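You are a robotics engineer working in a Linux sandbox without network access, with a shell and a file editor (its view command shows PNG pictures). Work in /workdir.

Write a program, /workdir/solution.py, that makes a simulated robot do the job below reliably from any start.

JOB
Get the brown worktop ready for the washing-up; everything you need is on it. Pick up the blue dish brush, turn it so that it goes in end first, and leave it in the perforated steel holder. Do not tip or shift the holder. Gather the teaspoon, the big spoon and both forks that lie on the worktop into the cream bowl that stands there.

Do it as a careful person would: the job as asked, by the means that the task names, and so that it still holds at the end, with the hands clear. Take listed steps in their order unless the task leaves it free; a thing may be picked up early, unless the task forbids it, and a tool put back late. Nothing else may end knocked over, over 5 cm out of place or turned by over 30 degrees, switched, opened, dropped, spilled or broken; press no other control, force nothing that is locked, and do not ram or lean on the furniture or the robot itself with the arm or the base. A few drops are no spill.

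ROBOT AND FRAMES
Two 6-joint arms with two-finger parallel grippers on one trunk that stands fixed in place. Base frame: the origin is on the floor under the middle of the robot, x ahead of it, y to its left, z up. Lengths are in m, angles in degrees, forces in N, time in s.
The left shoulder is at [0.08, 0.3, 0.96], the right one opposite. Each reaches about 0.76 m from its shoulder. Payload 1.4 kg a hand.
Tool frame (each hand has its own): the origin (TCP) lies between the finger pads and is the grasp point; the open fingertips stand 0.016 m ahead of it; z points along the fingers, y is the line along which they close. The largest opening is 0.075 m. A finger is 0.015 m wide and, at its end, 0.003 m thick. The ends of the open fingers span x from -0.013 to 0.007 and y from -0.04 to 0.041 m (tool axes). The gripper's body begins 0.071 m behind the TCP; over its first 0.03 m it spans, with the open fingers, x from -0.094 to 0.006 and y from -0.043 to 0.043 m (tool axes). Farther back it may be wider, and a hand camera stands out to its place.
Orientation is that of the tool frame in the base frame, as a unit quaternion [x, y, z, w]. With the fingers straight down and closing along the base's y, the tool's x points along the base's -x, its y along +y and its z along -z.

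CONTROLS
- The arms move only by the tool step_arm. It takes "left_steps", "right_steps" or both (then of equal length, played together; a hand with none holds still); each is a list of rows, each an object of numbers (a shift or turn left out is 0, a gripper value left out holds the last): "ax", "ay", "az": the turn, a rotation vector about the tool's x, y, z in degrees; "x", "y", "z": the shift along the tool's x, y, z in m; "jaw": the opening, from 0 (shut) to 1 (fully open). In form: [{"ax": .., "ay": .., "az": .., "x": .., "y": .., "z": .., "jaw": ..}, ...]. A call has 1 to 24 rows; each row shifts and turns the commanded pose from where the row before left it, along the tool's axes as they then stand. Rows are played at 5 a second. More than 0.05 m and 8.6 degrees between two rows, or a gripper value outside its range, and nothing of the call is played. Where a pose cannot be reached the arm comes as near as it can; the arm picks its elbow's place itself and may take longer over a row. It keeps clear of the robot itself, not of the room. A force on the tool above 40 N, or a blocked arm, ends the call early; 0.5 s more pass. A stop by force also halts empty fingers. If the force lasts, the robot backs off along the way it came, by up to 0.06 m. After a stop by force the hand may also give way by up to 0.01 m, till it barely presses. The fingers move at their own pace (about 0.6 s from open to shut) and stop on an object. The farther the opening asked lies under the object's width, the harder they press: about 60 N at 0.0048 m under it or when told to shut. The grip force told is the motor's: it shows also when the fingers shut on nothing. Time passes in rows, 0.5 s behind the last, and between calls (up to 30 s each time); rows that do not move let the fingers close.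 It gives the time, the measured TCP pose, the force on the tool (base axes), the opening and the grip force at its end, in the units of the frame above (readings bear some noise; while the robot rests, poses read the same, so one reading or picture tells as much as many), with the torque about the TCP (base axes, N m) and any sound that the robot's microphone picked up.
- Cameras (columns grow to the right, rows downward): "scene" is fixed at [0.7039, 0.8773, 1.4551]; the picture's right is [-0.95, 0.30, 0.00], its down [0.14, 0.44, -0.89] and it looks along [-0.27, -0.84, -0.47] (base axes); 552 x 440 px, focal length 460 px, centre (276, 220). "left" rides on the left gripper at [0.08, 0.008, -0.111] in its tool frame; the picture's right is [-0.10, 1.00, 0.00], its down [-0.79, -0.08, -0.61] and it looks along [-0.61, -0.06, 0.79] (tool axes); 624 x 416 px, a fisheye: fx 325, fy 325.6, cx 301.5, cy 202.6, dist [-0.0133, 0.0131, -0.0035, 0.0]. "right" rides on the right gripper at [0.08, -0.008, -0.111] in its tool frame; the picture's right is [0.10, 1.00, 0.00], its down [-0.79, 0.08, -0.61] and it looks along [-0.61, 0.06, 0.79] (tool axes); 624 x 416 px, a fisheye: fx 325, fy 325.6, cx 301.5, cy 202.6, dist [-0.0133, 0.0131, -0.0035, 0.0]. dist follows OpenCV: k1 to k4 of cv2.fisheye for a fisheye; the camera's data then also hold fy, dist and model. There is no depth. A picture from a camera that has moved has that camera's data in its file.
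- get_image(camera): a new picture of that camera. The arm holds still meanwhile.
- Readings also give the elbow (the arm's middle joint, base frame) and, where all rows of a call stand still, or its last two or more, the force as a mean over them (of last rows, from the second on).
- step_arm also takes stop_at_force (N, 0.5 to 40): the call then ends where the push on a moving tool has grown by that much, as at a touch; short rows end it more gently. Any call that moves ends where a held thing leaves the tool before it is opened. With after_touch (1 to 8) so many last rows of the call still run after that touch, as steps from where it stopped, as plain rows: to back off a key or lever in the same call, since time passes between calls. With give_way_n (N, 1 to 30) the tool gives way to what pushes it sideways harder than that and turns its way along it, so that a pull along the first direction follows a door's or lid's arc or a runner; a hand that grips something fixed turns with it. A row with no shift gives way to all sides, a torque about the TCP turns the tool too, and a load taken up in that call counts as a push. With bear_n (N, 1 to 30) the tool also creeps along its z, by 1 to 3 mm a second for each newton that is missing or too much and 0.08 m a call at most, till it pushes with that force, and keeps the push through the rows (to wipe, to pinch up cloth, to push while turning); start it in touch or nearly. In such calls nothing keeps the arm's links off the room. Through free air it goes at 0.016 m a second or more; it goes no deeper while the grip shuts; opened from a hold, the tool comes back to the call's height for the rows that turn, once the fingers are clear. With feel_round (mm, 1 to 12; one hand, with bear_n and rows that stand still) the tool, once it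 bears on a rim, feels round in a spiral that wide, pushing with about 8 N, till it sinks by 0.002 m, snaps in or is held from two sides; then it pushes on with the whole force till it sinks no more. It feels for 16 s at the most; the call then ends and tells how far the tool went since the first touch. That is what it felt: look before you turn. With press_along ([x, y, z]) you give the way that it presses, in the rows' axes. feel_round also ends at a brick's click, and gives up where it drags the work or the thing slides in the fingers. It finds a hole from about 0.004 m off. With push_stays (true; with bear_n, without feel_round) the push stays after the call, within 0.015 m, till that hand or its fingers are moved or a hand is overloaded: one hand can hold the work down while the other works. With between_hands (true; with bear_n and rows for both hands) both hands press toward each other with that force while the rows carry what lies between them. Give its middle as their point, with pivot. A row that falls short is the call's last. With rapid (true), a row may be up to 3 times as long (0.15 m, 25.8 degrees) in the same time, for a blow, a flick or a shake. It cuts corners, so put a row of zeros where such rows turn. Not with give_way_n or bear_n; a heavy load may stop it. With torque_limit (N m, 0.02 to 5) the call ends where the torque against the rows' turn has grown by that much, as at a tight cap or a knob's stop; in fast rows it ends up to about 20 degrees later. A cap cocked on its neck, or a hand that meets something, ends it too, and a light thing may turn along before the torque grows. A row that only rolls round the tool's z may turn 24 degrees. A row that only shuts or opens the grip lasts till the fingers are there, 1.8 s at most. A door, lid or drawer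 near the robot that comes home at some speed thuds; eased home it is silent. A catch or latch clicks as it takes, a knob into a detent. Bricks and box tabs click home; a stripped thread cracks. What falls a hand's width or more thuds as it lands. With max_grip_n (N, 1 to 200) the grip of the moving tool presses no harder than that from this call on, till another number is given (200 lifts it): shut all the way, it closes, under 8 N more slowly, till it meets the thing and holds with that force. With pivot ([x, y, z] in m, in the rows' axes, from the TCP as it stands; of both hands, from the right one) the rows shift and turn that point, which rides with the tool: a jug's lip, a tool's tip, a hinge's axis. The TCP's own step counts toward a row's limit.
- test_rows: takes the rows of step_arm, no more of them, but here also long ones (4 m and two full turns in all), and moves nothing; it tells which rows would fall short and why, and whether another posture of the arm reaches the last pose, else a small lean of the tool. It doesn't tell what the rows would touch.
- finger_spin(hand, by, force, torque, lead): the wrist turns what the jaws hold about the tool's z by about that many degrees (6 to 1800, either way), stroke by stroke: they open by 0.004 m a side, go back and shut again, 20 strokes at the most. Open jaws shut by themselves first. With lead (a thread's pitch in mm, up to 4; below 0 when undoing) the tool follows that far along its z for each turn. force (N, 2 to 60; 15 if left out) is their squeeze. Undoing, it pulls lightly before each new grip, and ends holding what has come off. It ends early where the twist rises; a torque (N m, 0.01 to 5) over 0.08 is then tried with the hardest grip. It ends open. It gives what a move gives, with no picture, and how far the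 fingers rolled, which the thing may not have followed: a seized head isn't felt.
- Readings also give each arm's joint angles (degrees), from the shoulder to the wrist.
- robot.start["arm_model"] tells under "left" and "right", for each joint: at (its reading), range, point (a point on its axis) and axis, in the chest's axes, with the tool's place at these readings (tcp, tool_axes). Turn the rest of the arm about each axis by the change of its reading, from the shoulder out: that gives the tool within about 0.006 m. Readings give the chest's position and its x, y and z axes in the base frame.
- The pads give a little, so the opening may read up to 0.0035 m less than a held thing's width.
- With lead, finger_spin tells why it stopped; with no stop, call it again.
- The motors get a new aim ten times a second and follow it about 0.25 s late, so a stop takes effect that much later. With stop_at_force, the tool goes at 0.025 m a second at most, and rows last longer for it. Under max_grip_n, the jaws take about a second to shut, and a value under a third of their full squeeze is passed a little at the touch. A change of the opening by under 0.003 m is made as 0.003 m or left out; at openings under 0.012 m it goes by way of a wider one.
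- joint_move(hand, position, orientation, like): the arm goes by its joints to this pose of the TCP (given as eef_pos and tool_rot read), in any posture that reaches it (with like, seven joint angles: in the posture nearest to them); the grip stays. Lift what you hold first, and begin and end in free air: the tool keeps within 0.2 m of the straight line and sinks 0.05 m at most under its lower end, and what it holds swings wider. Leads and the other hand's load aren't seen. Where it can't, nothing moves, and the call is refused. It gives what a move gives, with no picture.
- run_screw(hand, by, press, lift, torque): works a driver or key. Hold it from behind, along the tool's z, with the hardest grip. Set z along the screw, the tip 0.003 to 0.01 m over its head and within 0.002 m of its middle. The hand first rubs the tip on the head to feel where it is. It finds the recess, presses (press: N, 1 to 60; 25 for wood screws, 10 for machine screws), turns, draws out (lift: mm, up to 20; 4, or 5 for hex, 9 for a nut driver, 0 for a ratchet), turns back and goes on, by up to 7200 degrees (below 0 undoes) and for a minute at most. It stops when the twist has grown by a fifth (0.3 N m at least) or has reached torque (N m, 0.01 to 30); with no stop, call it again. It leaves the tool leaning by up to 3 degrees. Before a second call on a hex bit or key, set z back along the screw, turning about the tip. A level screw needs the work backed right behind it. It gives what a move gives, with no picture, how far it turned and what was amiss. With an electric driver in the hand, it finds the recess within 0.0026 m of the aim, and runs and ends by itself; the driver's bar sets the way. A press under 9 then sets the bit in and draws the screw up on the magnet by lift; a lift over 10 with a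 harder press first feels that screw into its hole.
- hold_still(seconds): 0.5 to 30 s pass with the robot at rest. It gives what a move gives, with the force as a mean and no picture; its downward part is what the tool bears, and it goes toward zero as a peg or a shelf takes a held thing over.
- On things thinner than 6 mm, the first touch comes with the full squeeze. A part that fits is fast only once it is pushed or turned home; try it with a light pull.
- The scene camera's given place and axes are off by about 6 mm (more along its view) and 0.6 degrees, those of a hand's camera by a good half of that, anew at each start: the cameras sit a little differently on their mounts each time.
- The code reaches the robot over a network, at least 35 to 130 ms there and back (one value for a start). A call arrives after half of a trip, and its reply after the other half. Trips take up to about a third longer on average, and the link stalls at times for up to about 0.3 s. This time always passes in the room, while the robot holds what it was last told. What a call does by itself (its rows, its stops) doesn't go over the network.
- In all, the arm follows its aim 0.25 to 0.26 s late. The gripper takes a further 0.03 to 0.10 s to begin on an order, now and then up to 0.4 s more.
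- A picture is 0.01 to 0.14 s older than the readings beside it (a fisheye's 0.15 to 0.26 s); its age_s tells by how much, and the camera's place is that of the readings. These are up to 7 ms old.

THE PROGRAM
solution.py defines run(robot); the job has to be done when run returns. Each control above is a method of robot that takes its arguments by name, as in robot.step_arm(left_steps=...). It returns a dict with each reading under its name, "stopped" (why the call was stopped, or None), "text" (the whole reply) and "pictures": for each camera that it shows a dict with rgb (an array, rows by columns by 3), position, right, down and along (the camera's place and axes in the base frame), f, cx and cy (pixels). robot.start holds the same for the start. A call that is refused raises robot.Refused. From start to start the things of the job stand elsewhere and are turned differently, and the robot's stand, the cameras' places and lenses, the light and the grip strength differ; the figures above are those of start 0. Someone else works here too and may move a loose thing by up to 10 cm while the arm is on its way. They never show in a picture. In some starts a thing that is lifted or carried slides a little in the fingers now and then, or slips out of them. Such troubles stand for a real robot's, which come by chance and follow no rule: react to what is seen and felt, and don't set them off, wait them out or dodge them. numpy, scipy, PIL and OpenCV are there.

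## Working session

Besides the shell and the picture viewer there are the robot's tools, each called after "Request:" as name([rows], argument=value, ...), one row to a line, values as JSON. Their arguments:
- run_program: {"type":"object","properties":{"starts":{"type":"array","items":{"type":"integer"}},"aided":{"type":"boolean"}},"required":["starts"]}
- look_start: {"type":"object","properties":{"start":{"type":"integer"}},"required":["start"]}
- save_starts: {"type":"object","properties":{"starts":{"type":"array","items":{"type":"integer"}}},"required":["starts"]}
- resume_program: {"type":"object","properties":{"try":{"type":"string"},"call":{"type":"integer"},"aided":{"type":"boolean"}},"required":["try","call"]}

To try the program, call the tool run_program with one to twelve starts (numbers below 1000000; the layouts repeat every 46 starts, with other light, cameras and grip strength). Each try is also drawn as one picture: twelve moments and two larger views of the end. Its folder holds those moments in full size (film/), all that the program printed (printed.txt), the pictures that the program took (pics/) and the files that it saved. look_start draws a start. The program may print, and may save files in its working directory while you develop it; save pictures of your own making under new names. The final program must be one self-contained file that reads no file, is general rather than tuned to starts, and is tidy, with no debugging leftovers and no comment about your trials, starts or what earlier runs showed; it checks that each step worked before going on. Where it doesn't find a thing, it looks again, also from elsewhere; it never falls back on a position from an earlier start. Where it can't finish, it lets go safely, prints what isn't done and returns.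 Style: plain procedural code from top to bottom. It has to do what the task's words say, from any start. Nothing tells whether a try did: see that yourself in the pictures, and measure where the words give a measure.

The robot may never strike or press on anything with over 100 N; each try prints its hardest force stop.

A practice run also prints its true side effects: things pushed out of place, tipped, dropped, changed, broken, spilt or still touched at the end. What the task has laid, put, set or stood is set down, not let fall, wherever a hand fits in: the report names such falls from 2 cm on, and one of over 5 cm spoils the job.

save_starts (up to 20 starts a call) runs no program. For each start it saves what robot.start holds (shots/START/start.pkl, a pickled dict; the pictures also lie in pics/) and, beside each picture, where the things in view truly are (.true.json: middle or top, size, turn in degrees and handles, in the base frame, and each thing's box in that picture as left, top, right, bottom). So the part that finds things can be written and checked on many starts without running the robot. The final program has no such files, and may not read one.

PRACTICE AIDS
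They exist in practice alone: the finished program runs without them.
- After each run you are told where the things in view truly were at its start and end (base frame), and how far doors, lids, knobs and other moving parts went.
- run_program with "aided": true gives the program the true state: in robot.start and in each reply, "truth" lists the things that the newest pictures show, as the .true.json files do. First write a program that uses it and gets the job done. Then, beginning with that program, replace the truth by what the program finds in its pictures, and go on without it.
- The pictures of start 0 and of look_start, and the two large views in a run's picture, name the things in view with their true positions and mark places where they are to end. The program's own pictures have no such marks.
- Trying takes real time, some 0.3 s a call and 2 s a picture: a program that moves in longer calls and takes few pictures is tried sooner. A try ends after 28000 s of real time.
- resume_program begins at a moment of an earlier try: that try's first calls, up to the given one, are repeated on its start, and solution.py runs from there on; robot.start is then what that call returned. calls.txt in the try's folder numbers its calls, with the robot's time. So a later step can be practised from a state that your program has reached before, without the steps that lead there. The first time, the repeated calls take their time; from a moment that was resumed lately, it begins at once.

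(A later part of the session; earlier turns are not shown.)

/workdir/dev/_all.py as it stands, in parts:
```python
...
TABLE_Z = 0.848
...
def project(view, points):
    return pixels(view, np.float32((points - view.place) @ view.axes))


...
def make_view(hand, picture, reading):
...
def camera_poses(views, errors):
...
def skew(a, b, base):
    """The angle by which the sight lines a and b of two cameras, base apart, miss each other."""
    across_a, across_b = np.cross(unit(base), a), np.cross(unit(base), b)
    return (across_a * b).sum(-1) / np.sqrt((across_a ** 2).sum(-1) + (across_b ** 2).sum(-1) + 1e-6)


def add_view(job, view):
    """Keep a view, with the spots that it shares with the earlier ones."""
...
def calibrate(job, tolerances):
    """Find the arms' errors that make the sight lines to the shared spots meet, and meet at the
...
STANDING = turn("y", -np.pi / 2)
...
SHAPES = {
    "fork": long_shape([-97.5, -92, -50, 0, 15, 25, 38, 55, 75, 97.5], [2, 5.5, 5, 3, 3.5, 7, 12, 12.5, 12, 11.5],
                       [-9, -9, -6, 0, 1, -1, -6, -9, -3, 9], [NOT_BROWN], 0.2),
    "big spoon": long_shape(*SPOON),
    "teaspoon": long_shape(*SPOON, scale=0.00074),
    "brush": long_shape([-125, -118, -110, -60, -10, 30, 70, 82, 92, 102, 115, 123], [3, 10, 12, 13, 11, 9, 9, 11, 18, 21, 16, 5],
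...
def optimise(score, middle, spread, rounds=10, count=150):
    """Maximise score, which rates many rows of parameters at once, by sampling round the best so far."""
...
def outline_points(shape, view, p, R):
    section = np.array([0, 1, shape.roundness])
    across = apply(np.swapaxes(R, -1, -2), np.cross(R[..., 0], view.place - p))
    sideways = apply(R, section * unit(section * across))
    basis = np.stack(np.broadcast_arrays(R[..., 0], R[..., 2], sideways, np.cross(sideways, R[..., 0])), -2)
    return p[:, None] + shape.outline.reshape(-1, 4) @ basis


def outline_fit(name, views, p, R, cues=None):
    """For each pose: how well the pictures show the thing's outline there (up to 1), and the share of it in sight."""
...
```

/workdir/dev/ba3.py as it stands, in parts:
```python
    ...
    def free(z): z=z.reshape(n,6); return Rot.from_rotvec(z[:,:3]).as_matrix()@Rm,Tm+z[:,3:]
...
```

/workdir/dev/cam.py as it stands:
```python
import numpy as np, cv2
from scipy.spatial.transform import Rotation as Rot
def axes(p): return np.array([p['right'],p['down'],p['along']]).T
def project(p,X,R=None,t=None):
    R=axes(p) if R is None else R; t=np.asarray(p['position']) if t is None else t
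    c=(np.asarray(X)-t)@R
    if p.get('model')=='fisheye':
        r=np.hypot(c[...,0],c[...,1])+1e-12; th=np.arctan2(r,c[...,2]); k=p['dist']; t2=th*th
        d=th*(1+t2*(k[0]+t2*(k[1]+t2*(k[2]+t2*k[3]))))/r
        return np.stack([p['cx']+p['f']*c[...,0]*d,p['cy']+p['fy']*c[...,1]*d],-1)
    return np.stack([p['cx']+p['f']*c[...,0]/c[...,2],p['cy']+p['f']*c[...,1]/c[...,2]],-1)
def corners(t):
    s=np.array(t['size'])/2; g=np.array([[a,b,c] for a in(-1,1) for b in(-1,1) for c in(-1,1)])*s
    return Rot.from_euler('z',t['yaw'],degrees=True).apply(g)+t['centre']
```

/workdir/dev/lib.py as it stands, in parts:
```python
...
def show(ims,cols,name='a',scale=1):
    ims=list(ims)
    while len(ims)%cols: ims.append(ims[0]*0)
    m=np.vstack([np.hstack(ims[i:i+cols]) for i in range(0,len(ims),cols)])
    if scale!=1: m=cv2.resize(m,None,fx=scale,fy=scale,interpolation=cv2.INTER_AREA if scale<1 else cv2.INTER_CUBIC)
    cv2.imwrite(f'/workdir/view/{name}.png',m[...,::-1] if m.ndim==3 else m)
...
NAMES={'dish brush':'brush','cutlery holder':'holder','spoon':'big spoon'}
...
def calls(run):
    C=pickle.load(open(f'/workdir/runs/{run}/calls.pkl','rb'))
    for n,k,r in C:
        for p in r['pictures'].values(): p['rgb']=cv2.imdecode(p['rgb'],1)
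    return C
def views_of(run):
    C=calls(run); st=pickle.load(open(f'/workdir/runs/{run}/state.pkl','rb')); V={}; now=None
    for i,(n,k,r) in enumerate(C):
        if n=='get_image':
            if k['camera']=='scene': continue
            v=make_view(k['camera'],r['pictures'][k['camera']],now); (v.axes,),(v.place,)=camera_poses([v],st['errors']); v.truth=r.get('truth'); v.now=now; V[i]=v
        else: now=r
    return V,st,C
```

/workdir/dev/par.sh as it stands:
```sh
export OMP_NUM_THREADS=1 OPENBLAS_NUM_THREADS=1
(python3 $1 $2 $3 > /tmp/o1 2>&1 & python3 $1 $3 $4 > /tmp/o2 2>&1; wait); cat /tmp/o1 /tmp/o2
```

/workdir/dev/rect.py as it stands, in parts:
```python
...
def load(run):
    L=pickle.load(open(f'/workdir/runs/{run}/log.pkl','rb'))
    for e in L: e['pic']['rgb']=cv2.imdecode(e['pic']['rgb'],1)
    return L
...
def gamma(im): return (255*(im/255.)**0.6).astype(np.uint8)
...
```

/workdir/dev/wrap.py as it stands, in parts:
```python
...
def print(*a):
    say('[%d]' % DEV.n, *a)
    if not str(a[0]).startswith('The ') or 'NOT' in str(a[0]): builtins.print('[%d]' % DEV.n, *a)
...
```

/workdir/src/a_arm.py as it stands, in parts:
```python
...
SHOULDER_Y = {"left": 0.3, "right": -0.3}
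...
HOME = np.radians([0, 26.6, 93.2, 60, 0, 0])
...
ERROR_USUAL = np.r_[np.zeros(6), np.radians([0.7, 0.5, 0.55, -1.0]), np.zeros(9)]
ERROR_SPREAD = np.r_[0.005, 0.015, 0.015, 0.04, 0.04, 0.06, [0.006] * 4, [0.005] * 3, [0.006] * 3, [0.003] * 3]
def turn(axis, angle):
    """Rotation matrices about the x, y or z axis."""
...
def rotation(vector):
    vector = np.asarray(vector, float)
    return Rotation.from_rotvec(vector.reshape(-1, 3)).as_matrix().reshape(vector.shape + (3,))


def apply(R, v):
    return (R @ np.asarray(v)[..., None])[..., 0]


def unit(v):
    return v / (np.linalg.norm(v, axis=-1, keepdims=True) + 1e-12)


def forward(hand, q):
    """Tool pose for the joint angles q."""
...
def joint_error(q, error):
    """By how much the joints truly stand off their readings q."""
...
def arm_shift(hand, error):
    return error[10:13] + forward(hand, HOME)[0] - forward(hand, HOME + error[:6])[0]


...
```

```bash
cd /workdir; cut -c1-135 runs/011_start3/log.txt | sed -n 9,48p; echo; cut -c1-135 runs/011_start1/log.txt | sed -n 9,18p
```

```text
   [61] brush          0.97/1.00 at [ 500. -435.  862.] yaw 171 tilt 0 err [ 4.  1. -6.] true 171.0/0
   plan brush right 3 [ 0.06  0.26  0.01  0.03  1.25 -0.29  0.36  0.   -0.   -0.19  0.36  0.   -0.03] 0.0 0.0
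   [65] brush          0.69/0.31 at [ 562. -394.  862.] yaw 170 tilt 0 err [ 7.  0. -6.] true 170.0/4
   [69] brush          0.95/1.00 at [ 560. -394.  862.] yaw 170 tilt 0 err [ 5. -0. -6.] true 170.0/4
   plan brush right 3 [ 0.06  0.38  0.01 -0.05  1.33 -0.39  0.33  0.    0.   -0.21  0.36  0.02 -0.02] 0.0 0.0
   [73] brush          0.97/1.00 at [ 560. -395.  863.] yaw 170 tilt 0 err [ 5. -1. -5.] true 170.0/4
   [76] brush          0.98/1.00 at [ 559. -393.  863.] yaw 170 tilt 0 err [ 4.  1. -5.] true 170.0/4
   at grasp [-0.33  0.78 -5.35] [-0.1, -0.4, 2.1]
   gap 0.0168 58.8 [1.5, -0.8, 2.0]
   place [ 1.3  -0.38  0.36 -0.    0.   -0.2   0.37  0.01 -0.03] 0.0
   [88] holder         0.53/0.88 at [ 635. -231.] err [15.  9.]
   [90] held before    0.00/0.00 at [ 566. -200. 1131.] yaw 123 tilt 69 err [ 6.  2. -8.] true 124.0/70
   [90] held brush     0.27/0.52 at [ 574. -201. 1131.] yaw 131 tilt 71 err [14.  1. -8.] true 124.0/70
   place [ 1.38 -0.5   0.23 -0.    0.   -0.34  0.22  0.02 -0.03] 0.0
   [98] holder         0.38/0.69 at [ 621. -242.] err [ 1. -2.]
   [100] held before    0.00/0.00 at [ 578. -199. 1125.] yaw 139 tilt 75 err [14. -1. -8.] true 132.0/74
   [100] held brush     0.44/0.62 at [ 566. -205. 1128.] yaw 132 tilt 72 err [ 2. -7. -5.] true 132.0/74
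   place [ 1.37 -0.4   0.28 -0.   -0.   -0.23  0.29  0.   -0.03] 0.0
   [108] holder         0.53/0.77 at [ 604. -236.] err [-16.   4.]
   [110] held before    0.00/0.00 at [ 572. -206. 1140.] yaw 131 tilt 72 err [ 2. -5. -5.] true 132.0/74
   [110] held brush     0.59/0.57 at [ 574. -206. 1138.] yaw 132 tilt 74 err [ 4. -5. -7.] true 132.0/74
   place [ 1.28 -0.34  0.39 -0.   -0.   -0.13  0.4   0.   -0.03] 0.0
   [120] let go         0.00/0.00 at [ 591. -215.  973.] yaw 99 tilt 63 err [ 2. -7. -6.] true 97.0/63
   [126] brush in       0.37/0.70 at [ 605. -215.  959.] yaw 85 tilt 60 err [1. 0. 4.] true 98.0/47
   [131] teaspoon       0.86/1.00 at [ 445. -192.  853.] yaw -14 tilt 2 err [-7.  1. -2.] true -16.0/0
   plan teaspoon right 0 [ 0.    0.08  0.   -0.01  5.24  0.23  0.18 -0.01  0.01  0.05] 0.0 0.0
   [135] teaspoon       0.81/0.72 at [ 449. -193.  854.] yaw -14 tilt 2 err [-3. -0. -1.] true -16.0/0
   [138] teaspoon       0.81/0.67 at [ 448. -197.  854.] yaw -16 tilt 2 err [-4. -4. -1.] true -16.0/0
   at grasp [ 0.78 -0.12 -3.18] [-0.6, 0.1, 1.8]
   gap 0.0046 58.6 [-3.3, -1.0, 0.5]
   place [ 5.17  0.23  0.14 -0.    0.01  0.05] 0.0
   [152] bowl           0.51/0.92 at [539. -24.] err [21. 11.]
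   [154] held before    0.00/0.00 at [501. -41. 949.] yaw -64 tilt 16 err [-2.  2. -5.] true -61.0/33
   [154] held teaspoon  0.47/0.56 at [503. -45. 957.] yaw -61 tilt 56 err [ 0. -2.  3.] true -61.0/33
   place [ 1.81 -0.01  0.57 -0.06 -0.    0.07] 0.02
   [163] bowl           0.37/1.00 at [536. -20.] err [18. 15.]
   [165] held before    0.00/0.00 at [486. -23. 969.] yaw 103 tilt 32 err [-1. -2.  2.] true 100.0/9
   [165] held teaspoon  0.57/0.70 at [491. -52. 970.] yaw 93 tilt 58 err [  4. -31.   3.] true 100.0/9
   place [ 0.33  0.22  0.3  -0.   -0.02  0.05] 0.0
   [173] bowl?          0.16/1.00 at [540. -13.] err [22. 22.]

   [61] brush          0.94/0.69 at [ 493. -209.  867.] yaw -0 tilt 1 err [-7.  1. -1.] true 0.0/0
   plan brush right 0 [ 0.05  0.53 -0.02 -0.    0.32 -0.16  0.44 -0.    0.    0.09  0.31 -0.03 -0.02] 0.0 0.0
   [65] brush?         0.77/0.25 at [ 493. -211.  867.] yaw -0 tilt 1 err [-7. -1. -1.] true 0.0/0
   [69] brush          0.94/0.67 at [ 493. -212.  867.] yaw -0 tilt 1 err [-7. -2. -1.] true 0.0/0
   plan brush right 0 [ 0.05  0.52  0.01  0.03  0.7  -0.21  0.16 -0.    0.   -0.1   0.32 -0.01 -0.03] 0.0 0.0
   [73] brush?         0.77/0.25 at [ 493. -212.  867.] yaw -0 tilt 1 err [-7. -2. -1.] true 0.0/0
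   [77] brush          0.94/0.69 at [ 493. -212.  867.] yaw -1 tilt 1 err [-7. -2. -1.] true 0.0/0
   plan brush right 0 [ 0.05  0.56 -0.07 -0.07  1.44 -0.19  0.05 -0.01 -0.01 -0.22  0.24 -0.   -0.03] 0.0 0.0
   [81] brush?         0.77/0.25 at [ 491. -212.  867.] yaw -1 tilt 1 err [-9. -2. -1.] true 0.0/0
   [85] brush          0.94/0.67 at [ 493. -211.  867.] yaw -1 tilt 1 err [-7. -1. -1.] true 0.0/0
```

```bash
cd /workdir/dev && cat >> lib.py <<'E'
def draw(v,t,col=(0,255,0),im=None):
    im=gamma(v.rgb).copy() if im is None else im
    P=outline_points(SHAPES[t.name],v,t.p[None],t.R)[0].reshape(2,-1,3).mean(0)
    for u in project(v,P): cv2.circle(im,np.int32(u),1,col,-1)
    return im
def truth_things(v):
    return [SimpleNamespace(name=n,p=np.r_[t['centre'][:2],TABLE_Z if SHAPES[n].stands else t['centre'][2]],R=STANDING if SHAPES[n].stands else turn('z',np.radians(t['yaw'])),tilt=t['tilt']) for t in v.truth if 'centre' in t and t['centre'][2]>.8 for n in [NAMES.get(t['name'],t['name'])] if n in SHAPES]
E
cat > t_ov.py <<'E'
from lib import *
ims=[]
for a in sys.argv[1:]:
    run,ids=a.split(':'); C=calls(run); st=pickle.load(open(f'/workdir/runs/{run}/state.pkl','rb'))
    for i in map(int,ids.split(',')):
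        while C[i][0]!='get_image': i-=1
        h=C[i][1]['camera']; v=make_view(h,C[i][2]['pictures'][h],[c[2] for c in C[:i] if c[0]!='get_image'][-1]); (v.axes,),(v.place,)=camera_poses([v],st['errors']); v.truth=C[i][2].get('truth') or []
        im=gamma(v.rgb).copy()
        for t in truth_things(v):
            if t.tilt<5: draw(v,t,im=im)
        cv2.putText(im,f'{run[4:]} {i} {h} {np.degrees(v.q).round()}',(4,14),0,.5,(255,255,0)); ims.append(im)
show(ims,3)
E
python3 t_ov.py 011_start3:85,88,90,149,152,154,160,163,173
```

```text
(no output)
```

View /workdir/view/a.png

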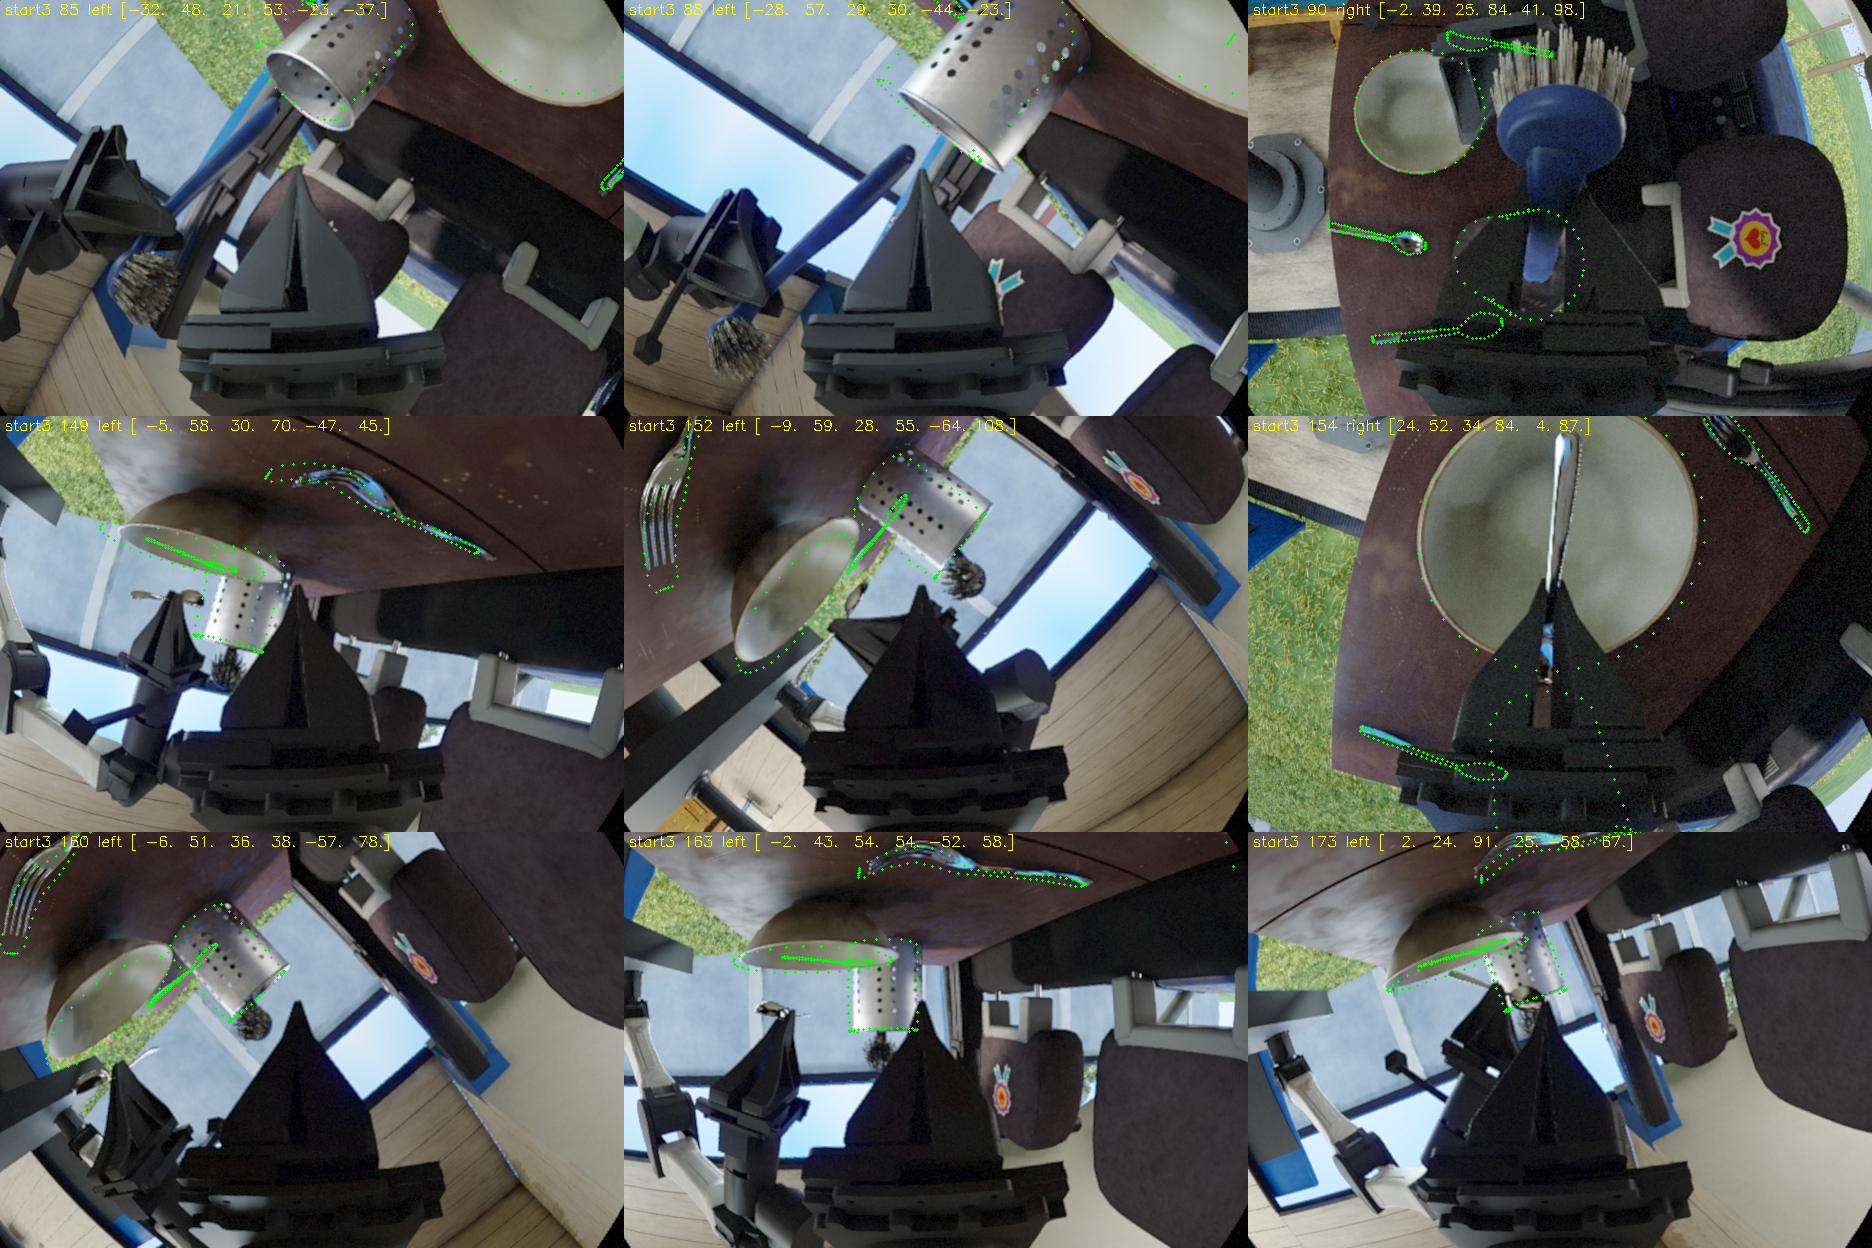

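```bash
cd /workdir/dev && cat > t_cal2.py <<'E'
from lib import *
def load_all(run,maxn=110):
    f=f'/workdir/runs/{run}/all.pkl'
    if os.path.exists(f): return pickle.load(open(f,'rb'))
    V,st,C=views_of(run); job=SimpleNamespace(views=[],matches=[],errors=st['errors'])
    for i,v in V.items():
        if len(job.views)<maxn and not any(o.hand==v.hand and np.abs(o.q-v.q).max()<.05 for o in job.views): v.id=i; add_view(job,v)
    for v in job.views: v.cues=v.looks=v.rgb=v.open=None
    job.st=st; pickle.dump(job,open(f,'wb')); return job
def per_view(job):
    f,s,a,b=map(np.array,zip(*job.matches)); A,P=camera_poses(job.views,job.errors)
    m=np.abs(skew(apply(A[f],a),apply(A[s],b),P[s]-P[f]))
    return np.array([np.degrees(np.median(m[(f==i)|(s==i)])) if ((f==i)|(s==i)).sum()>15 else np.nan for i in range(len(job.views))]),np.mean(m<.003)
if __name__=='__main__':
  for run in ['011_start3','011_start1','011_start0'][int(sys.argv[1]):int(sys.argv[2])]:
    job=load_all(run); a,ia=per_view(job); e0=job.errors
    calibrate(job,[.03,.02,.01,.01,.005,.005,.003,.003,.002,.002]); b,ib=per_view(job)
    tilt=np.array([np.degrees(np.arccos(-forward(v.hand,v.q)[1][2,2])) for v in job.views])
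    print(run,len(job.views),len(job.matches),'inl %.2f %.2f'%(ia,ib))
    for lo,hi in (0,20),(20,35),(35,50),(50,65),(65,130):
        k=(tilt>=lo)&(tilt<hi)&np.isfinite(a)
        if k.any(): print('  tilt',lo,hi,k.sum(),'before',np.percentile(a[k],[50,90]),'after',np.percentile(b[k],[50,90]))
    for h in e0: print('  ',h,np.degrees(e0[h][:10]),'\n      ',np.degrees(job.errors[h][:10]))
E
time sh par.sh t_cal2.py 0 1 3
```

```text
011_start3 110 40863 inl 0.23 0.30
  tilt 0 20 13 before [0.48 1.22] after [0.38 1.05]
  tilt 20 35 23 before [0.39 0.74] after [0.34 0.64]
  tilt 35 50 48 before [0.53 1.16] after [0.46 0.93]
  tilt 50 65 10 before [0.6  1.23] after [0.61 1.27]
  tilt 65 130 15 before [1.05 2.08] after [0.89 2.02]
   left [ 0.21 -0.7   0.94  5.1  -0.77 -0.35  0.75  0.27  1.02 -0.24] 
       [ 0.25  0.68 -0.51  6.13 -0.37 -0.37  1.67 -1.79  0.74 -0.12]
   right [-0.25 -0.75  0.14  1.12  1.52  2.44  0.89  0.12  0.21 -0.69] 
       [-0.39  0.69 -0.53  0.49  1.48  2.34  0.13  0.12  0.27 -0.26]
011_start1 92 26974 inl 0.40 0.47
  tilt 0 20 31 before [0.22 0.35] after [0.19 0.32]
  tilt 20 35 16 before [0.2  0.38] after [0.16 0.29]
  tilt 35 50 18 before [0.25 0.5 ] after [0.2  0.54]
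  tilt 50 65 12 before [0.33 0.95] after [0.26 0.9 ]
  tilt 65 130 15 before [0.34 1.01] after [0.2  0.97]
   left [-0.05 -0.43  0.43  0.44 -0.28 -1.4   0.77  0.17  0.07 -0.51] 
       [-0.11 -0.19  1.05 -0.25 -0.51 -1.44  0.61 -0.06  0.25 -0.32]
   right [ 0.02 -0.26 -0.24  2.69 -0.5   0.68  0.66  0.53  0.57 -0.44] 
       [ 0.1  -0.16 -0.16  2.8  -0.7   0.74  0.67  0.37  0.59 -0.73]
011_start0 110 30643 inl 0.34 0.38
  tilt 0 20 11 before [0.3  0.56] after [0.26 0.51]
  tilt 20 35 20 before [0.31 0.57] after [0.27 0.6 ]
  tilt 35 50 46 before [0.49 1.62] after [0.45 1.62]
  tilt 50 65 12 before [0.23 0.61] after [0.22 0.59]
  tilt 65 130 21 before [0.62 2.11] after [0.66 2.12]
   left [ 0.55  0.02  0.45  2.17 -2.89  4.59  0.71  0.45  0.5  -0.49] 
       [ 0.31  0.45  0.19  2.13 -2.55  4.35  0.52  0.62  0.2  -0.38]
   right [-0.53 -0.64  0.16  3.55  0.27 -1.32  0.95  0.06 -0.14 -0.6 ] 
       [-0.28  0.09  0.67  2.33  0.18 -1.27  0.6  -0.11  0.69 -0.65]
real	1m43.725s
user	2m27.919s
sys	0m11.422s
```

```bash
cd /workdir/dev && cat > t_cal3.py <<'E'
from lib import *
from t_cal2 import load_all
import scipy.sparse as sp
def solve(run):
    job=load_all(run); f,s,a,b=map(np.array,zip(*job.matches)); n=len(job.views)
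    Q=np.array([v.q for v in job.views]); H=np.array([v.hand=='right' for v in job.views])
    MA=np.array([v.mount_axes for v in job.views]); MP=np.array([v.mount_place for v in job.views])
    spread=np.tile(ERROR_SPREAD,2); usual=np.tile(ERROR_USUAL,2); sq=np.radians([.2,.3,.3,1,1,1])
    def poses(x,d):
        A=np.zeros((n,3,3)); P=np.zeros((n,3))
        for k,h in enumerate(SHOULDER_Y):
            e=x.reshape(2,-1)[k]; o=H==k; p,R=forward(h,Q[o]+joint_error(Q[o],e)+d[o]); p=p+arm_shift(h,e)
            A[o]=R@rotation(e[13:16])@MA[o]; P[o]=p+apply(R,MP[o]+e[16:19])
        return A,P
    def res(A,P,A2=None,P2=None):
        A2=A if A2 is None else A2; P2=P if P2 is None else P2
        return skew(apply(A[f],a),apply(A2[s],b),P2[s]-P[f])
    x=np.concatenate(list(job.errors.values())); d=np.zeros((n,6)); m=len(f)
    for tol in [.04,.03,.02,.02,.01,.01,.007,.005,.005,.004,.003,.003,.003,.002,.002,.002,.002]:
        A,P=poses(x,d); r=res(A,P)
        Jx=np.transpose([(res(*poses(x+dd,d))-r)/1e-4 for dd in np.diag(spread)*1e-4])
        rows,cols,vals=[],[],[]
        for j in range(6):
            dd=d.copy(); dd[:,j]+=1e-4*sq[j]; A2,P2=poses(x,dd)
            for idx,rr in (f,res(A2,P2,A,P)),(s,res(A,P,A2,P2)): rows+=[np.arange(m)]; cols+=[idx*6+j]; vals+=[(rr-r)/1e-4]
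        J=sp.hstack([sp.csr_matrix(Jx),sp.csr_matrix((np.concatenate(vals),(np.concatenate(rows),np.concatenate(cols))),(m,6*n))]).tocsr()/tol
        w=.3/(1+(r/tol)**2)**2; W=J.T.multiply(w).tocsr()
        z=np.r_[(x-usual)/spread,(d/sq).ravel()]
        st=np.linalg.solve((W@J).toarray()+np.eye(len(z)),W@(r/tol)+z); x=x-spread*st[:38]; d=d-st[38:].reshape(n,6)*sq
    r=np.abs(res(*poses(x,d))); cnt=np.array([((r<.003)&((f==i)|(s==i))).sum() for i in range(n)])
    print(run,'inl %.2f'%np.mean(r<.003),'std d',np.degrees(d[cnt>60].std(0)))
    E=x.reshape(2,-1); tot=np.array([joint_error(Q[i],E[int(H[i])])-E[int(H[i])][:6] for i in range(n)])+d
    pickle.dump(dict(Q=Q,H=H,d=d,tot=tot,cnt=cnt,ids=[v.id for v in job.views],x=x),open(f'/workdir/runs/{run}/free.pkl','wb'))
for run in ['011_start3','011_start1','011_start0'][int(sys.argv[1]):int(sys.argv[2])]: solve(run)
E
time sh par.sh t_cal3.py 0 1 3
cat > t_cal4.py <<'E'
from lib import *
ims=[]
for run in ['011_start3','011_start1','011_start0']:
    D=pickle.load(open(f'/workdir/runs/{run}/free.pkl','rb')); k=D['cnt']>60; Q=D['Q'][k]; H=D['H'][k]; T=np.degrees(D['tot'][k])
    # gravity torque about joints 4,5,6 of a mass near the gripper's body
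    tq=[]
    for q in Q:
        def z(q): p,R=forward('left',q); return (p+R@[-.035,0,-.12])[2]
        def zc(q): p,R=forward('left',q); return (p+R@[.04,0,-.12])[2]
        tq.append([-((zc if j==5 else z)(q+1e-4*np.eye(6)[j])-(zc if j==5 else z)(q))/1e-4 for j in range(6)])
    tq=np.array(tq)
    for j,xs,lab in [(3,tq[:,3]/.15,'tq'),(3,Q[:,3]/1.6,'q'),(4,tq[:,4]/.08,'tq'),(4,Q[:,4]/1.6,'q'),(5,tq[:,5]/.1,'tq'),(5,Q[:,5]/2.2,'q')]:
        im=np.full((260,260,3),255,np.uint8); cv2.line(im,(130,0),(130,260),(200,)*3); cv2.line(im,(0,130),(260,130),(200,)*3); cv2.rectangle(im,(0,0),(259,259),(0,0,0))
        for x,y,h in zip(xs,T[:,j],H): cv2.circle(im,(int(130+x*120),int(130-y*40)),2,(255,0,0) if h else (0,0,255),-1)
        cv2.putText(im,f'{run[4:]} j{j+1} vs {lab}',(4,14),0,.45,(0,0,0)); ims.append(im)
show(ims,6)
E
python3 t_cal4.py
```

```text
011_start3 inl 0.49 std d [0.21 0.11 0.11 0.43 0.31 0.23]
011_start1 inl 0.58 std d [0.1  0.06 0.04 0.12 0.16 0.11]
011_start0 inl 0.47 std d [0.09 0.07 0.05 0.13 0.18 0.11]
real	0m16.390s
user	0m26.856s
sys	0m0.506s
```

View /workdir/view/a.png

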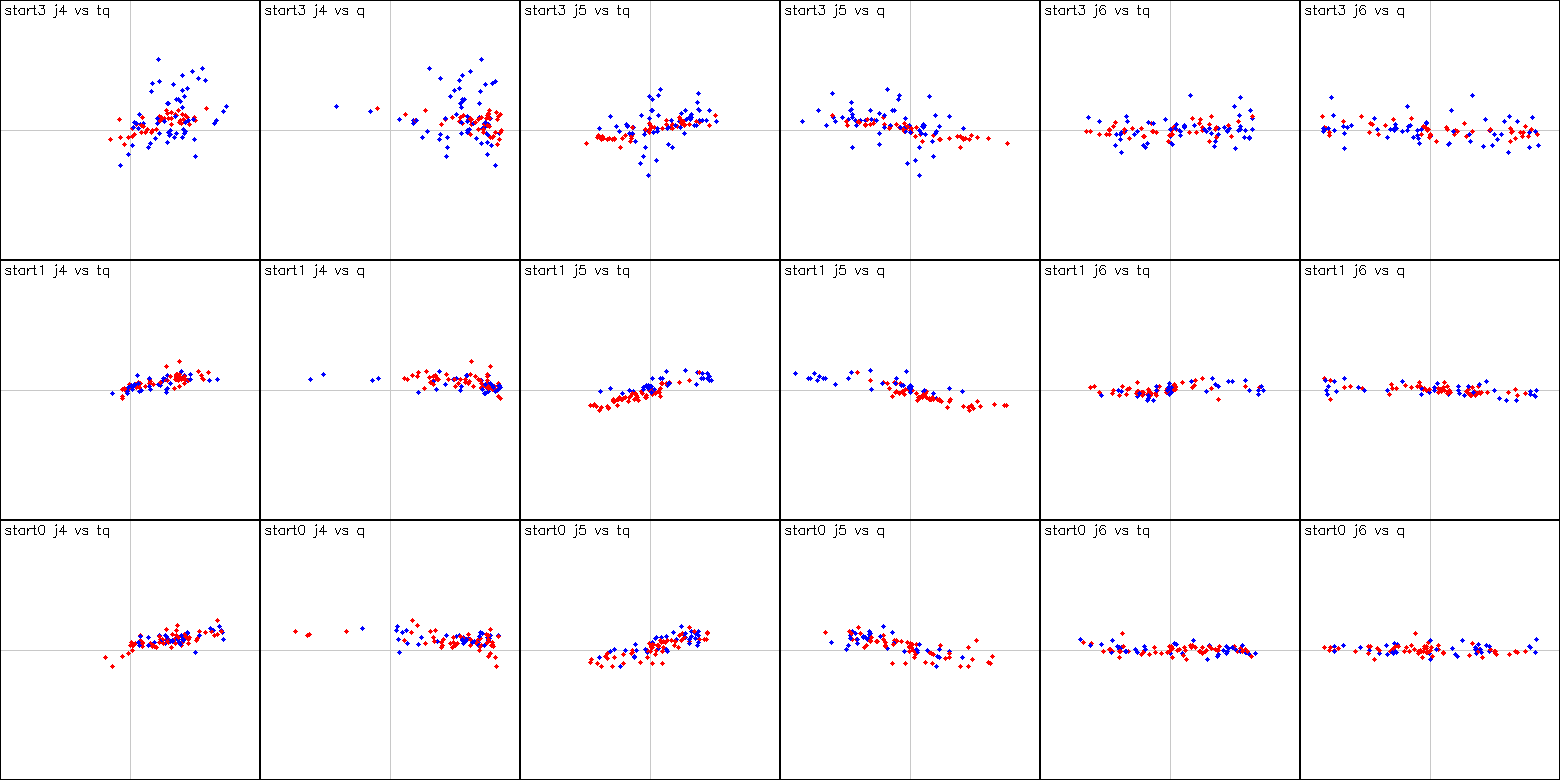

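```bash
cd /workdir/dev && cat boxfit.py; python3 - <<'E'
from lib import *
C=calls('011_start3')
r=C[149][2]; print({k:v for k,v in r['pictures']['left'].items() if k!='rgb'}); print(r['text'][:600])
for t in r['truth']: print(t)
E
```

```text
import sys; sys.path.insert(0,'dev')
from cam import *
import pickle,json,os
from scipy.optimize import least_squares
np.set_printoptions(precision=1,suppress=True,linewidth=150)
for s in range(14):
    d=pickle.load(open(f'shots/{s}/start.pkl','rb'))
    for c in ['scene','left','right']:
        p=d['pictures'][c]; th=[t for t in json.load(open(f'shots/{s}/pics/000_{c}.true.json'))['things'] if 'box' in t and 'size' in t and t['tilt']==0 and t['centre'][2]>0.8]
        def res(x):
            R=Rot.from_rotvec(x[:3]).as_matrix()@axes(p); t0=p['position']+x[3:]
            o=[]
            for t in th:
                u=project(p,corners(t),R,t0); b=np.r_[u.min(0),u.max(0)]
                if b[2]<0 or b[0]>624 or b[1]>440: continue
                o.append(b-t['box'])
            return o
        r0=np.array(res(np.zeros(6)))
        print(s,c,len(r0),r0[:4].ravel())
{'position': array([0.54, 0.28, 0.97]), 'right': array([ 0.93,  0.35, -0.13]), 'down': array([0.13, 0.02, 0.99]), 'along': array([ 0.35, -0.94, -0.03]), 'f': 325.0, 'cx': 301.5, 'cy': 202.6, 'fy': 325.6, 'dist': array([-0.01,  0.01, -0.  ,  0.  ]), 'model': 'fisheye', 'age_s': 0.183}
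taken
{'name': 'dish brush', 'centre': [0.604, -0.215, 0.955], 'size': [0.25, 0.05, 0.039], 'yaw': 98.0, 'tilt': 47, 'foot_top_z': [0.85, 1.061], 'handles': [[0.61, -0.254, 0.903]]}
{'name': 'teaspoon', 'centre': [0.503, -0.043, 0.954], 'size': [0.14, 0.029, 0.014], 'yaw': -61.0, 'tilt': 32, 'foot_top_z': [0.928, 0.981], 'handles': [[0.494, -0.027, 0.958]]}
{'name': 'bowl', 'top': [0.518, -0.035, 0.863], 'size': [0.076, 0.076], 'yaw': 113.0}
{'name': 'spoon', 'centre': [0.52, -0.335, 0.857], 'size': [0.189, 0.039, 0.018], 'yaw': 0.0, 'tilt': 0, 'foot_top_z': [0.848, 0.866], 'handles': [[0.494, -0.335, 0.856]]}
{'name': 'fork', 'centre': [0.659, 0.105, 0.859], 'size': [0.195, 0.025, 0.022], 'yaw': 180.0, 'tilt': 0, 'foot_top_z': [0.848, 0.87], 'handles': [[0.686, 0.105, 0.855]]}
{'name': 'fork', 'centre': [0.471, 0.276, 0.859], 'size': [0.195, 0.025, 0.022], 'yaw': 12.0, 'tilt': 0, 'foot_top_z': [0.848, 0.87], 'handles': [[0.444, 0.27, 0.855]]}
{'name': 'bowl', 'centre': [0.518, -0.035, 0.879], 'size': [0.172, 0.172, 0.062], 'yaw': 113.0, 'tilt': 0, 'foot_top_z': [0.848, 0.91]}
{'name': 'sliding worktop', 'centre': [0.597, -0.16, 0.837], 'handles': [[0.388, -0.15, 0.838]], 'moves': 'slides', 'axis': [0.0, -1.0, 0.0], 'now': 0.0, 'shut_open': [0.0, 0.305]}
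{'name': 'salt shaker', 'centre': [0.69, 0.296, 0.892], 'size': [0.042, 0.042, 0.088], 'yaw': -90.0, 'tilt': 0, 'foot_top_z': [0.848, 0.936]}
{'name': 'cutlery holder', 'centre': [0.62, -0.24, 0.922], 'size': [0.118, 0.118, 0.148], 'yaw': -90.0, 'tilt': 0, 'foot_top_z': [0.848, 0.996]}
{'name': 'narrow seat headrest', 'centre': [0.898, 0.133, 1.091], 'moves': 'slides', 'axis': [0.0, 0.0, 1.0], 'now': -0.0, 'shut_open': [0.0, 0.06]}
{'name': 'cutlery drawer', 'centre': [0.59, 0.274, 0.564], 'handles': [[0.412, 0.269, 0.623]], 'moves': 'slides', 'axis': [-1.0, 0.0, 0.0], 'now': 0.0, 'shut_open': [0.0, 0.3]}
{'name': 'rosette sticker', 'centre': [0.839, -0.244, 1.12], 'size': [0.074, 0.107, 0.001], 'yaw': -90.0, 'tilt': 90, 'foot_top_z': [1.065, 1.175]}
{'name': 'plate drawer', 'centre': [0.594, -0.075, 0.535], 'handles': [[0.412, -0.076, 0.583]], 'moves': 'slides', 'axis': [-1.0, 0.0, 0.0], 'now': 0.0, 'shut_open': [0.0, 0.3]}
```

```bash
cd /workdir/dev && cat > t_cal5.py <<'E'
from lib import *
for r in ['009_start3','010_start3','011_start3']:
    e=pickle.load(open(f'/workdir/runs/{r}/state.pkl','rb'))['errors']['left']; print(r,np.degrees(e[:10]),e[10:13]*1e3,np.degrees(e[13:16]),e[16:]*1e3)
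run='011_start3'; V,st,C=views_of(run); V=[v for i,v in V.items() if v.hand=='left' and i<420]
for v in V: v.T=[t for t in truth_things(v) if t.tilt<3 and t.name!='salt shaker' and (t.p[2]<.87)]
def per(e):
    out=[]
    for v,A,P in zip(V,*camera_poses(V,{'left':e})):
        v.axes,v.place=A,P; f=[outline_fit(t.name,[v],t.p[None],t.R) for t in v.T]; w=sum(s[0] for _,s in f)+1e-6
        out.append(sum(a[0]*s[0] for a,s in f)/w)
    return np.array(out)
e0=st['errors']['left']; p0=per(e0); print(len(V),p0.mean())
e=e0
for sp in (.15,.08):
    e,s=optimise(lambda rows:np.array([per(r).mean() for r in rows]),e,np.maximum(ERROR_SPREAD,.015)*np.r_[[1]*10,[.4]*3,[.5]*3,[.2]*3]*sp*2,16,60)
    print(round(s,3),np.degrees(e[:10]),e[10:13]*1e3,np.degrees(e[13:16]),e[16:]*1e3)
p1=per(e); print((p0*100).astype(int)); print((p1*100).astype(int))
E
time python3 t_cal5.py
```

```text
009_start3 [ 0.16 -0.73  0.4   5.69 -0.72 -0.55  0.85  0.29  0.87 -0.48] [-1.51  0.74  4.11] [-0.13 -0.33 -0.02] [ 7.4   1.11 -5.79]
010_start3 [ 0.27 -0.62  0.68  5.4  -0.77 -0.38  0.82  0.23  0.82 -0.29] [-0.26 -0.82  1.08] [-0.14 -0.36 -0.02] [ 8.76  1.2  -8.16]
011_start3 [ 0.21 -0.7   0.94  5.1  -0.77 -0.35  0.75  0.27  1.02 -0.24] [-0.99  0.18 -0.57] [-0.16 -0.33 -0.02] [ 8.45  1.14 -8.66]
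51 0.26930670152650504
0.413 [ 0.26 -0.94  0.81  5.24 -0.39 -0.05  0.69  0.31  0.51 -0.09] [-3.02 -0.5   6.99] [-0.29 -0.07 -0.24] [ 8.12  1.59 -7.14]
0.425 [ 0.18 -1.05  1.36  5.01 -0.23 -0.01  0.67  0.37  0.45 -0.32] [-2.92 -1.3   7.74] [-0.21 -0.12 -0.21] [ 8.36  2.   -7.61]
[ 38  41  63  48  73   3  43  39  21  16  28  27  18  16  18   7  13  13  -1   3   5  37  44  54  60  13  17  61  16  21  33  44  11  12  45 -15  17  46  54  26  30  45  33  80   6 -18 -30
  64  -5  20   2]
[42 48 45 72 79 55 52 55 20 15 67 23 76 41 40  1 11 17 18 13 15 50 66 33 52  7 20 41 36 48 23 72 62 44 39 52 44 11 64 31 12 65 75 73 61 57 52 48 61 23 15]
real	1m20.267s
user	1m21.127s
sys	0m1.985s
```

```bash
cd /workdir/dev && cat > t_cal6.py <<'E'
from lib import *
from t_cal2 import load_all
def solve(run,job,extra):
    f,s,a,b=map(np.array,zip(*job.matches)); k=np.random.default_rng(0).permutation(len(f))[:15000]; f,s,a,b=f[k],s[k],a[k],b[k]; n=len(job.views)
    Q=np.array([v.q for v in job.views]); H=np.array([v.hand=='right' for v in job.views])*1
    MA=np.array([v.mount_axes for v in job.views]); MP=np.array([v.mount_place for v in job.views])
    xs=np.r_[[.02,.02,.02,.01],[.01]*6,[.01]*4]*np.repeat([('lens' in extra),('scale' in extra),('axes' in extra)],[4,6,4])+1e-9
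    spread=np.tile(np.r_[ERROR_SPREAD,xs],2); usual=np.tile(np.r_[ERROR_USUAL,0*xs],2)
    flat=lambda a:unit(a[:,:2])*np.arccos(a[:,2])[:,None]
    fa,fb=flat(a),flat(b)
    def ray(fl,L):
        fl=(fl+L[:,1:3])*(1+L[:,0]+L[:,3]*(fl**2).sum(1))[:,None]; an=np.linalg.norm(fl,axis=1); return np.c_[unit(fl)*np.sin(an)[:,None],np.cos(an)]
    def res(x):
        E=x.reshape(2,-1); A=np.zeros((n,3,3)); P=np.zeros((n,3))
        for k,h in enumerate(SHOULDER_Y):
            e=E[k]; o=H==k; q=Q[o]+joint_error(Q[o],e)+(Q[o]-HOME)*e[23:29]; p,R=forward(h,q); p=p+arm_shift(h,e)
            R2=rotation([e[29],e[30],0]); p=(p-[.06,SHOULDER_Y[h],.96])@R2.T+[.06,SHOULDER_Y[h],.96]; R=R2@R
            A[o]=R@rotation(e[13:16])@MA[o]; P[o]=p+apply(R,MP[o]+e[16:19])
        return skew(apply(A[f],ray(fa,E[H[f],19:23])),apply(A[s],ray(fb,E[H[s],19:23])),P[s]-P[f])
    x=np.concatenate([np.r_[e,0*xs] for e in job.errors.values()])
    for tol in [.03,.02,.01,.01,.007,.005,.005,.004,.003,.003,.002,.002]:
        r=res(x)/tol; J=np.transpose([(res(x+d)/tol-r)/1e-4 if d.max()>1e-12 else 0*r for d in np.diag(spread)*1e-4]); W=J.T/(1+r**2)**2
        x=x-spread*np.linalg.solve(W@J+np.eye(len(x)),W@r+(x-usual)/spread)
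    r=np.abs(res(x)); print(run,extra,'inl LL %.2f RR %.2f LR %.2f'%tuple(np.mean(r[m]<.003) for m in ((H[f]+H[s]==0),(H[f]+H[s]==2),(H[f]+H[s]==1))))
    if len(extra)>2:
      for e in x.reshape(2,-1): print('    ',np.degrees(e[:10]),e[16:19]*1e3,'lens%',e[19:23]*100,'scale%',e[23:29]*100,np.degrees(e[29:31]))
for run in ['011_start3','011_start1','011_start0'][int(sys.argv[1]):int(sys.argv[2])]:
    job=load_all(run)
    for ex in [],['lens'],['scale'],['lens','scale','axes']: solve(run,job,ex)
E
time sh par.sh t_cal6.py 0 1 3
```

```text
011_start3 [] inl LL 0.25 RR 0.43 LR 0.28
011_start3 ['lens'] inl LL 0.25 RR 0.42 LR 0.29
011_start3 ['scale'] inl LL 0.26 RR 0.42 LR 0.30
011_start3 ['lens', 'scale', 'axes'] inl LL 0.26 RR 0.42 LR 0.31
     [ 0.33  1.35 -1.41  6.5  -0.23 -0.6  -0.13 -0.66 -0.2  -0.8 ] [10.49  2.36 -9.26] lens% [-0.13 -1.1   0.19  0.05] scale% [-0.02  0.84 -1.62 -1.57  0.92 -0.02] [-0.18  0.26]
     [-0.43  0.27 -0.75  0.95  1.47  2.47  0.71  0.26  0.58 -0.47] [ 3.14 -0.83 -2.47] lens% [ 0.12  0.24 -0.16 -0.12] scale% [ 0.12  0.33  0.81  0.85  0.13 -0.15] [ 0.05 -0.26]
011_start1 [] inl LL 0.44 RR 0.50 LR 0.35
011_start1 ['lens'] inl LL 0.45 RR 0.51 LR 0.35
011_start1 ['scale'] inl LL 0.46 RR 0.52 LR 0.37
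011_start1 ['lens', 'scale', 'axes'] inl LL 0.47 RR 0.52 LR 0.38
     [-0.13  0.54 -0.02  0.08 -0.53 -1.43  0.7   0.31  0.26 -0.7 ] [ 4.34 -2.92 -2.42] lens% [-0.23  0.07  0.07 -0.2 ] scale% [-0.62 -0.03  0.19  0.12  0.2  -0.07] [ 0.03 -0.16]
     [ 0.13  1.1  -1.35  3.21 -0.69  0.68 -0.3   0.71  0.92 -0.42] [ 4.53 -2.24  1.24] lens% [-0.08 -0.17 -0.1   0.12] scale% [-0.48  1.46  0.64  0.26 -0.42 -0.11] [0.06 0.16]
011_start0 [] inl LL 0.39 RR 0.42 LR 0.30
011_start0 ['lens'] inl LL 0.39 RR 0.42 LR 0.30
011_start0 ['scale'] inl LL 0.40 RR 0.42 LR 0.30
011_start0 ['lens', 'scale', 'axes'] inl LL 0.40 RR 0.42 LR 0.31
     [ 0.29  0.24  0.47  2.21 -2.48  4.37  0.6   0.7  -0.06 -0.23] [-0.08 -2.82  0.63] lens% [-0.09  0.1   0.41  0.11] scale% [ 0.27 -0.29 -0.4  -0.12 -0.22 -0.02] [-0.25 -0.06]
     [-0.25  0.66  0.39  2.35  0.15 -1.12  0.08  0.06  0.68 -0.79] [-2.24  0.93  1.46] lens% [0.09 0.39 0.47 0.02] scale% [-0.14  0.51  0.04  0.08  0.29 -0.06] [0.09 0.06]
real	0m33.461s
user	0m50.225s
sys	0m0.255s
```

```bash
cd /workdir/dev && cat > t_cal7.py <<'E'
from lib import *
run='011_start3'; D=pickle.load(open(f'/workdir/runs/{run}/free.pkl','rb')); k=(D['cnt']>40)&~D['H']; Q=D['Q'][k]; d=np.degrees(D['d'][k]); ids=np.array(D['ids'])[k]
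ims=[]
for j in 0,1,3,4,5:
    for i in range(7):
        xs=Q[:,i] if i<6 else ids; xs=(xs-xs.min())/np.ptp(xs)
        im=np.full((170,200,3),255,np.uint8); cv2.line(im,(0,85),(200,85),(200,)*3); cv2.rectangle(im,(0,0),(199,169),(0,0,0))
        for x,y in zip(xs,d[:,j]): cv2.circle(im,(int(10+x*180),int(85-y*50)),2,(0,0,255),-1)
        cv2.putText(im,f'd{j+1} vs '+(f'q{i+1}' if i<6 else 'time'),(4,14),0,.45,(0,0,0)); ims.append(im)
show(ims,7)
E
python3 t_cal7.py
```

```text
(no output)
```

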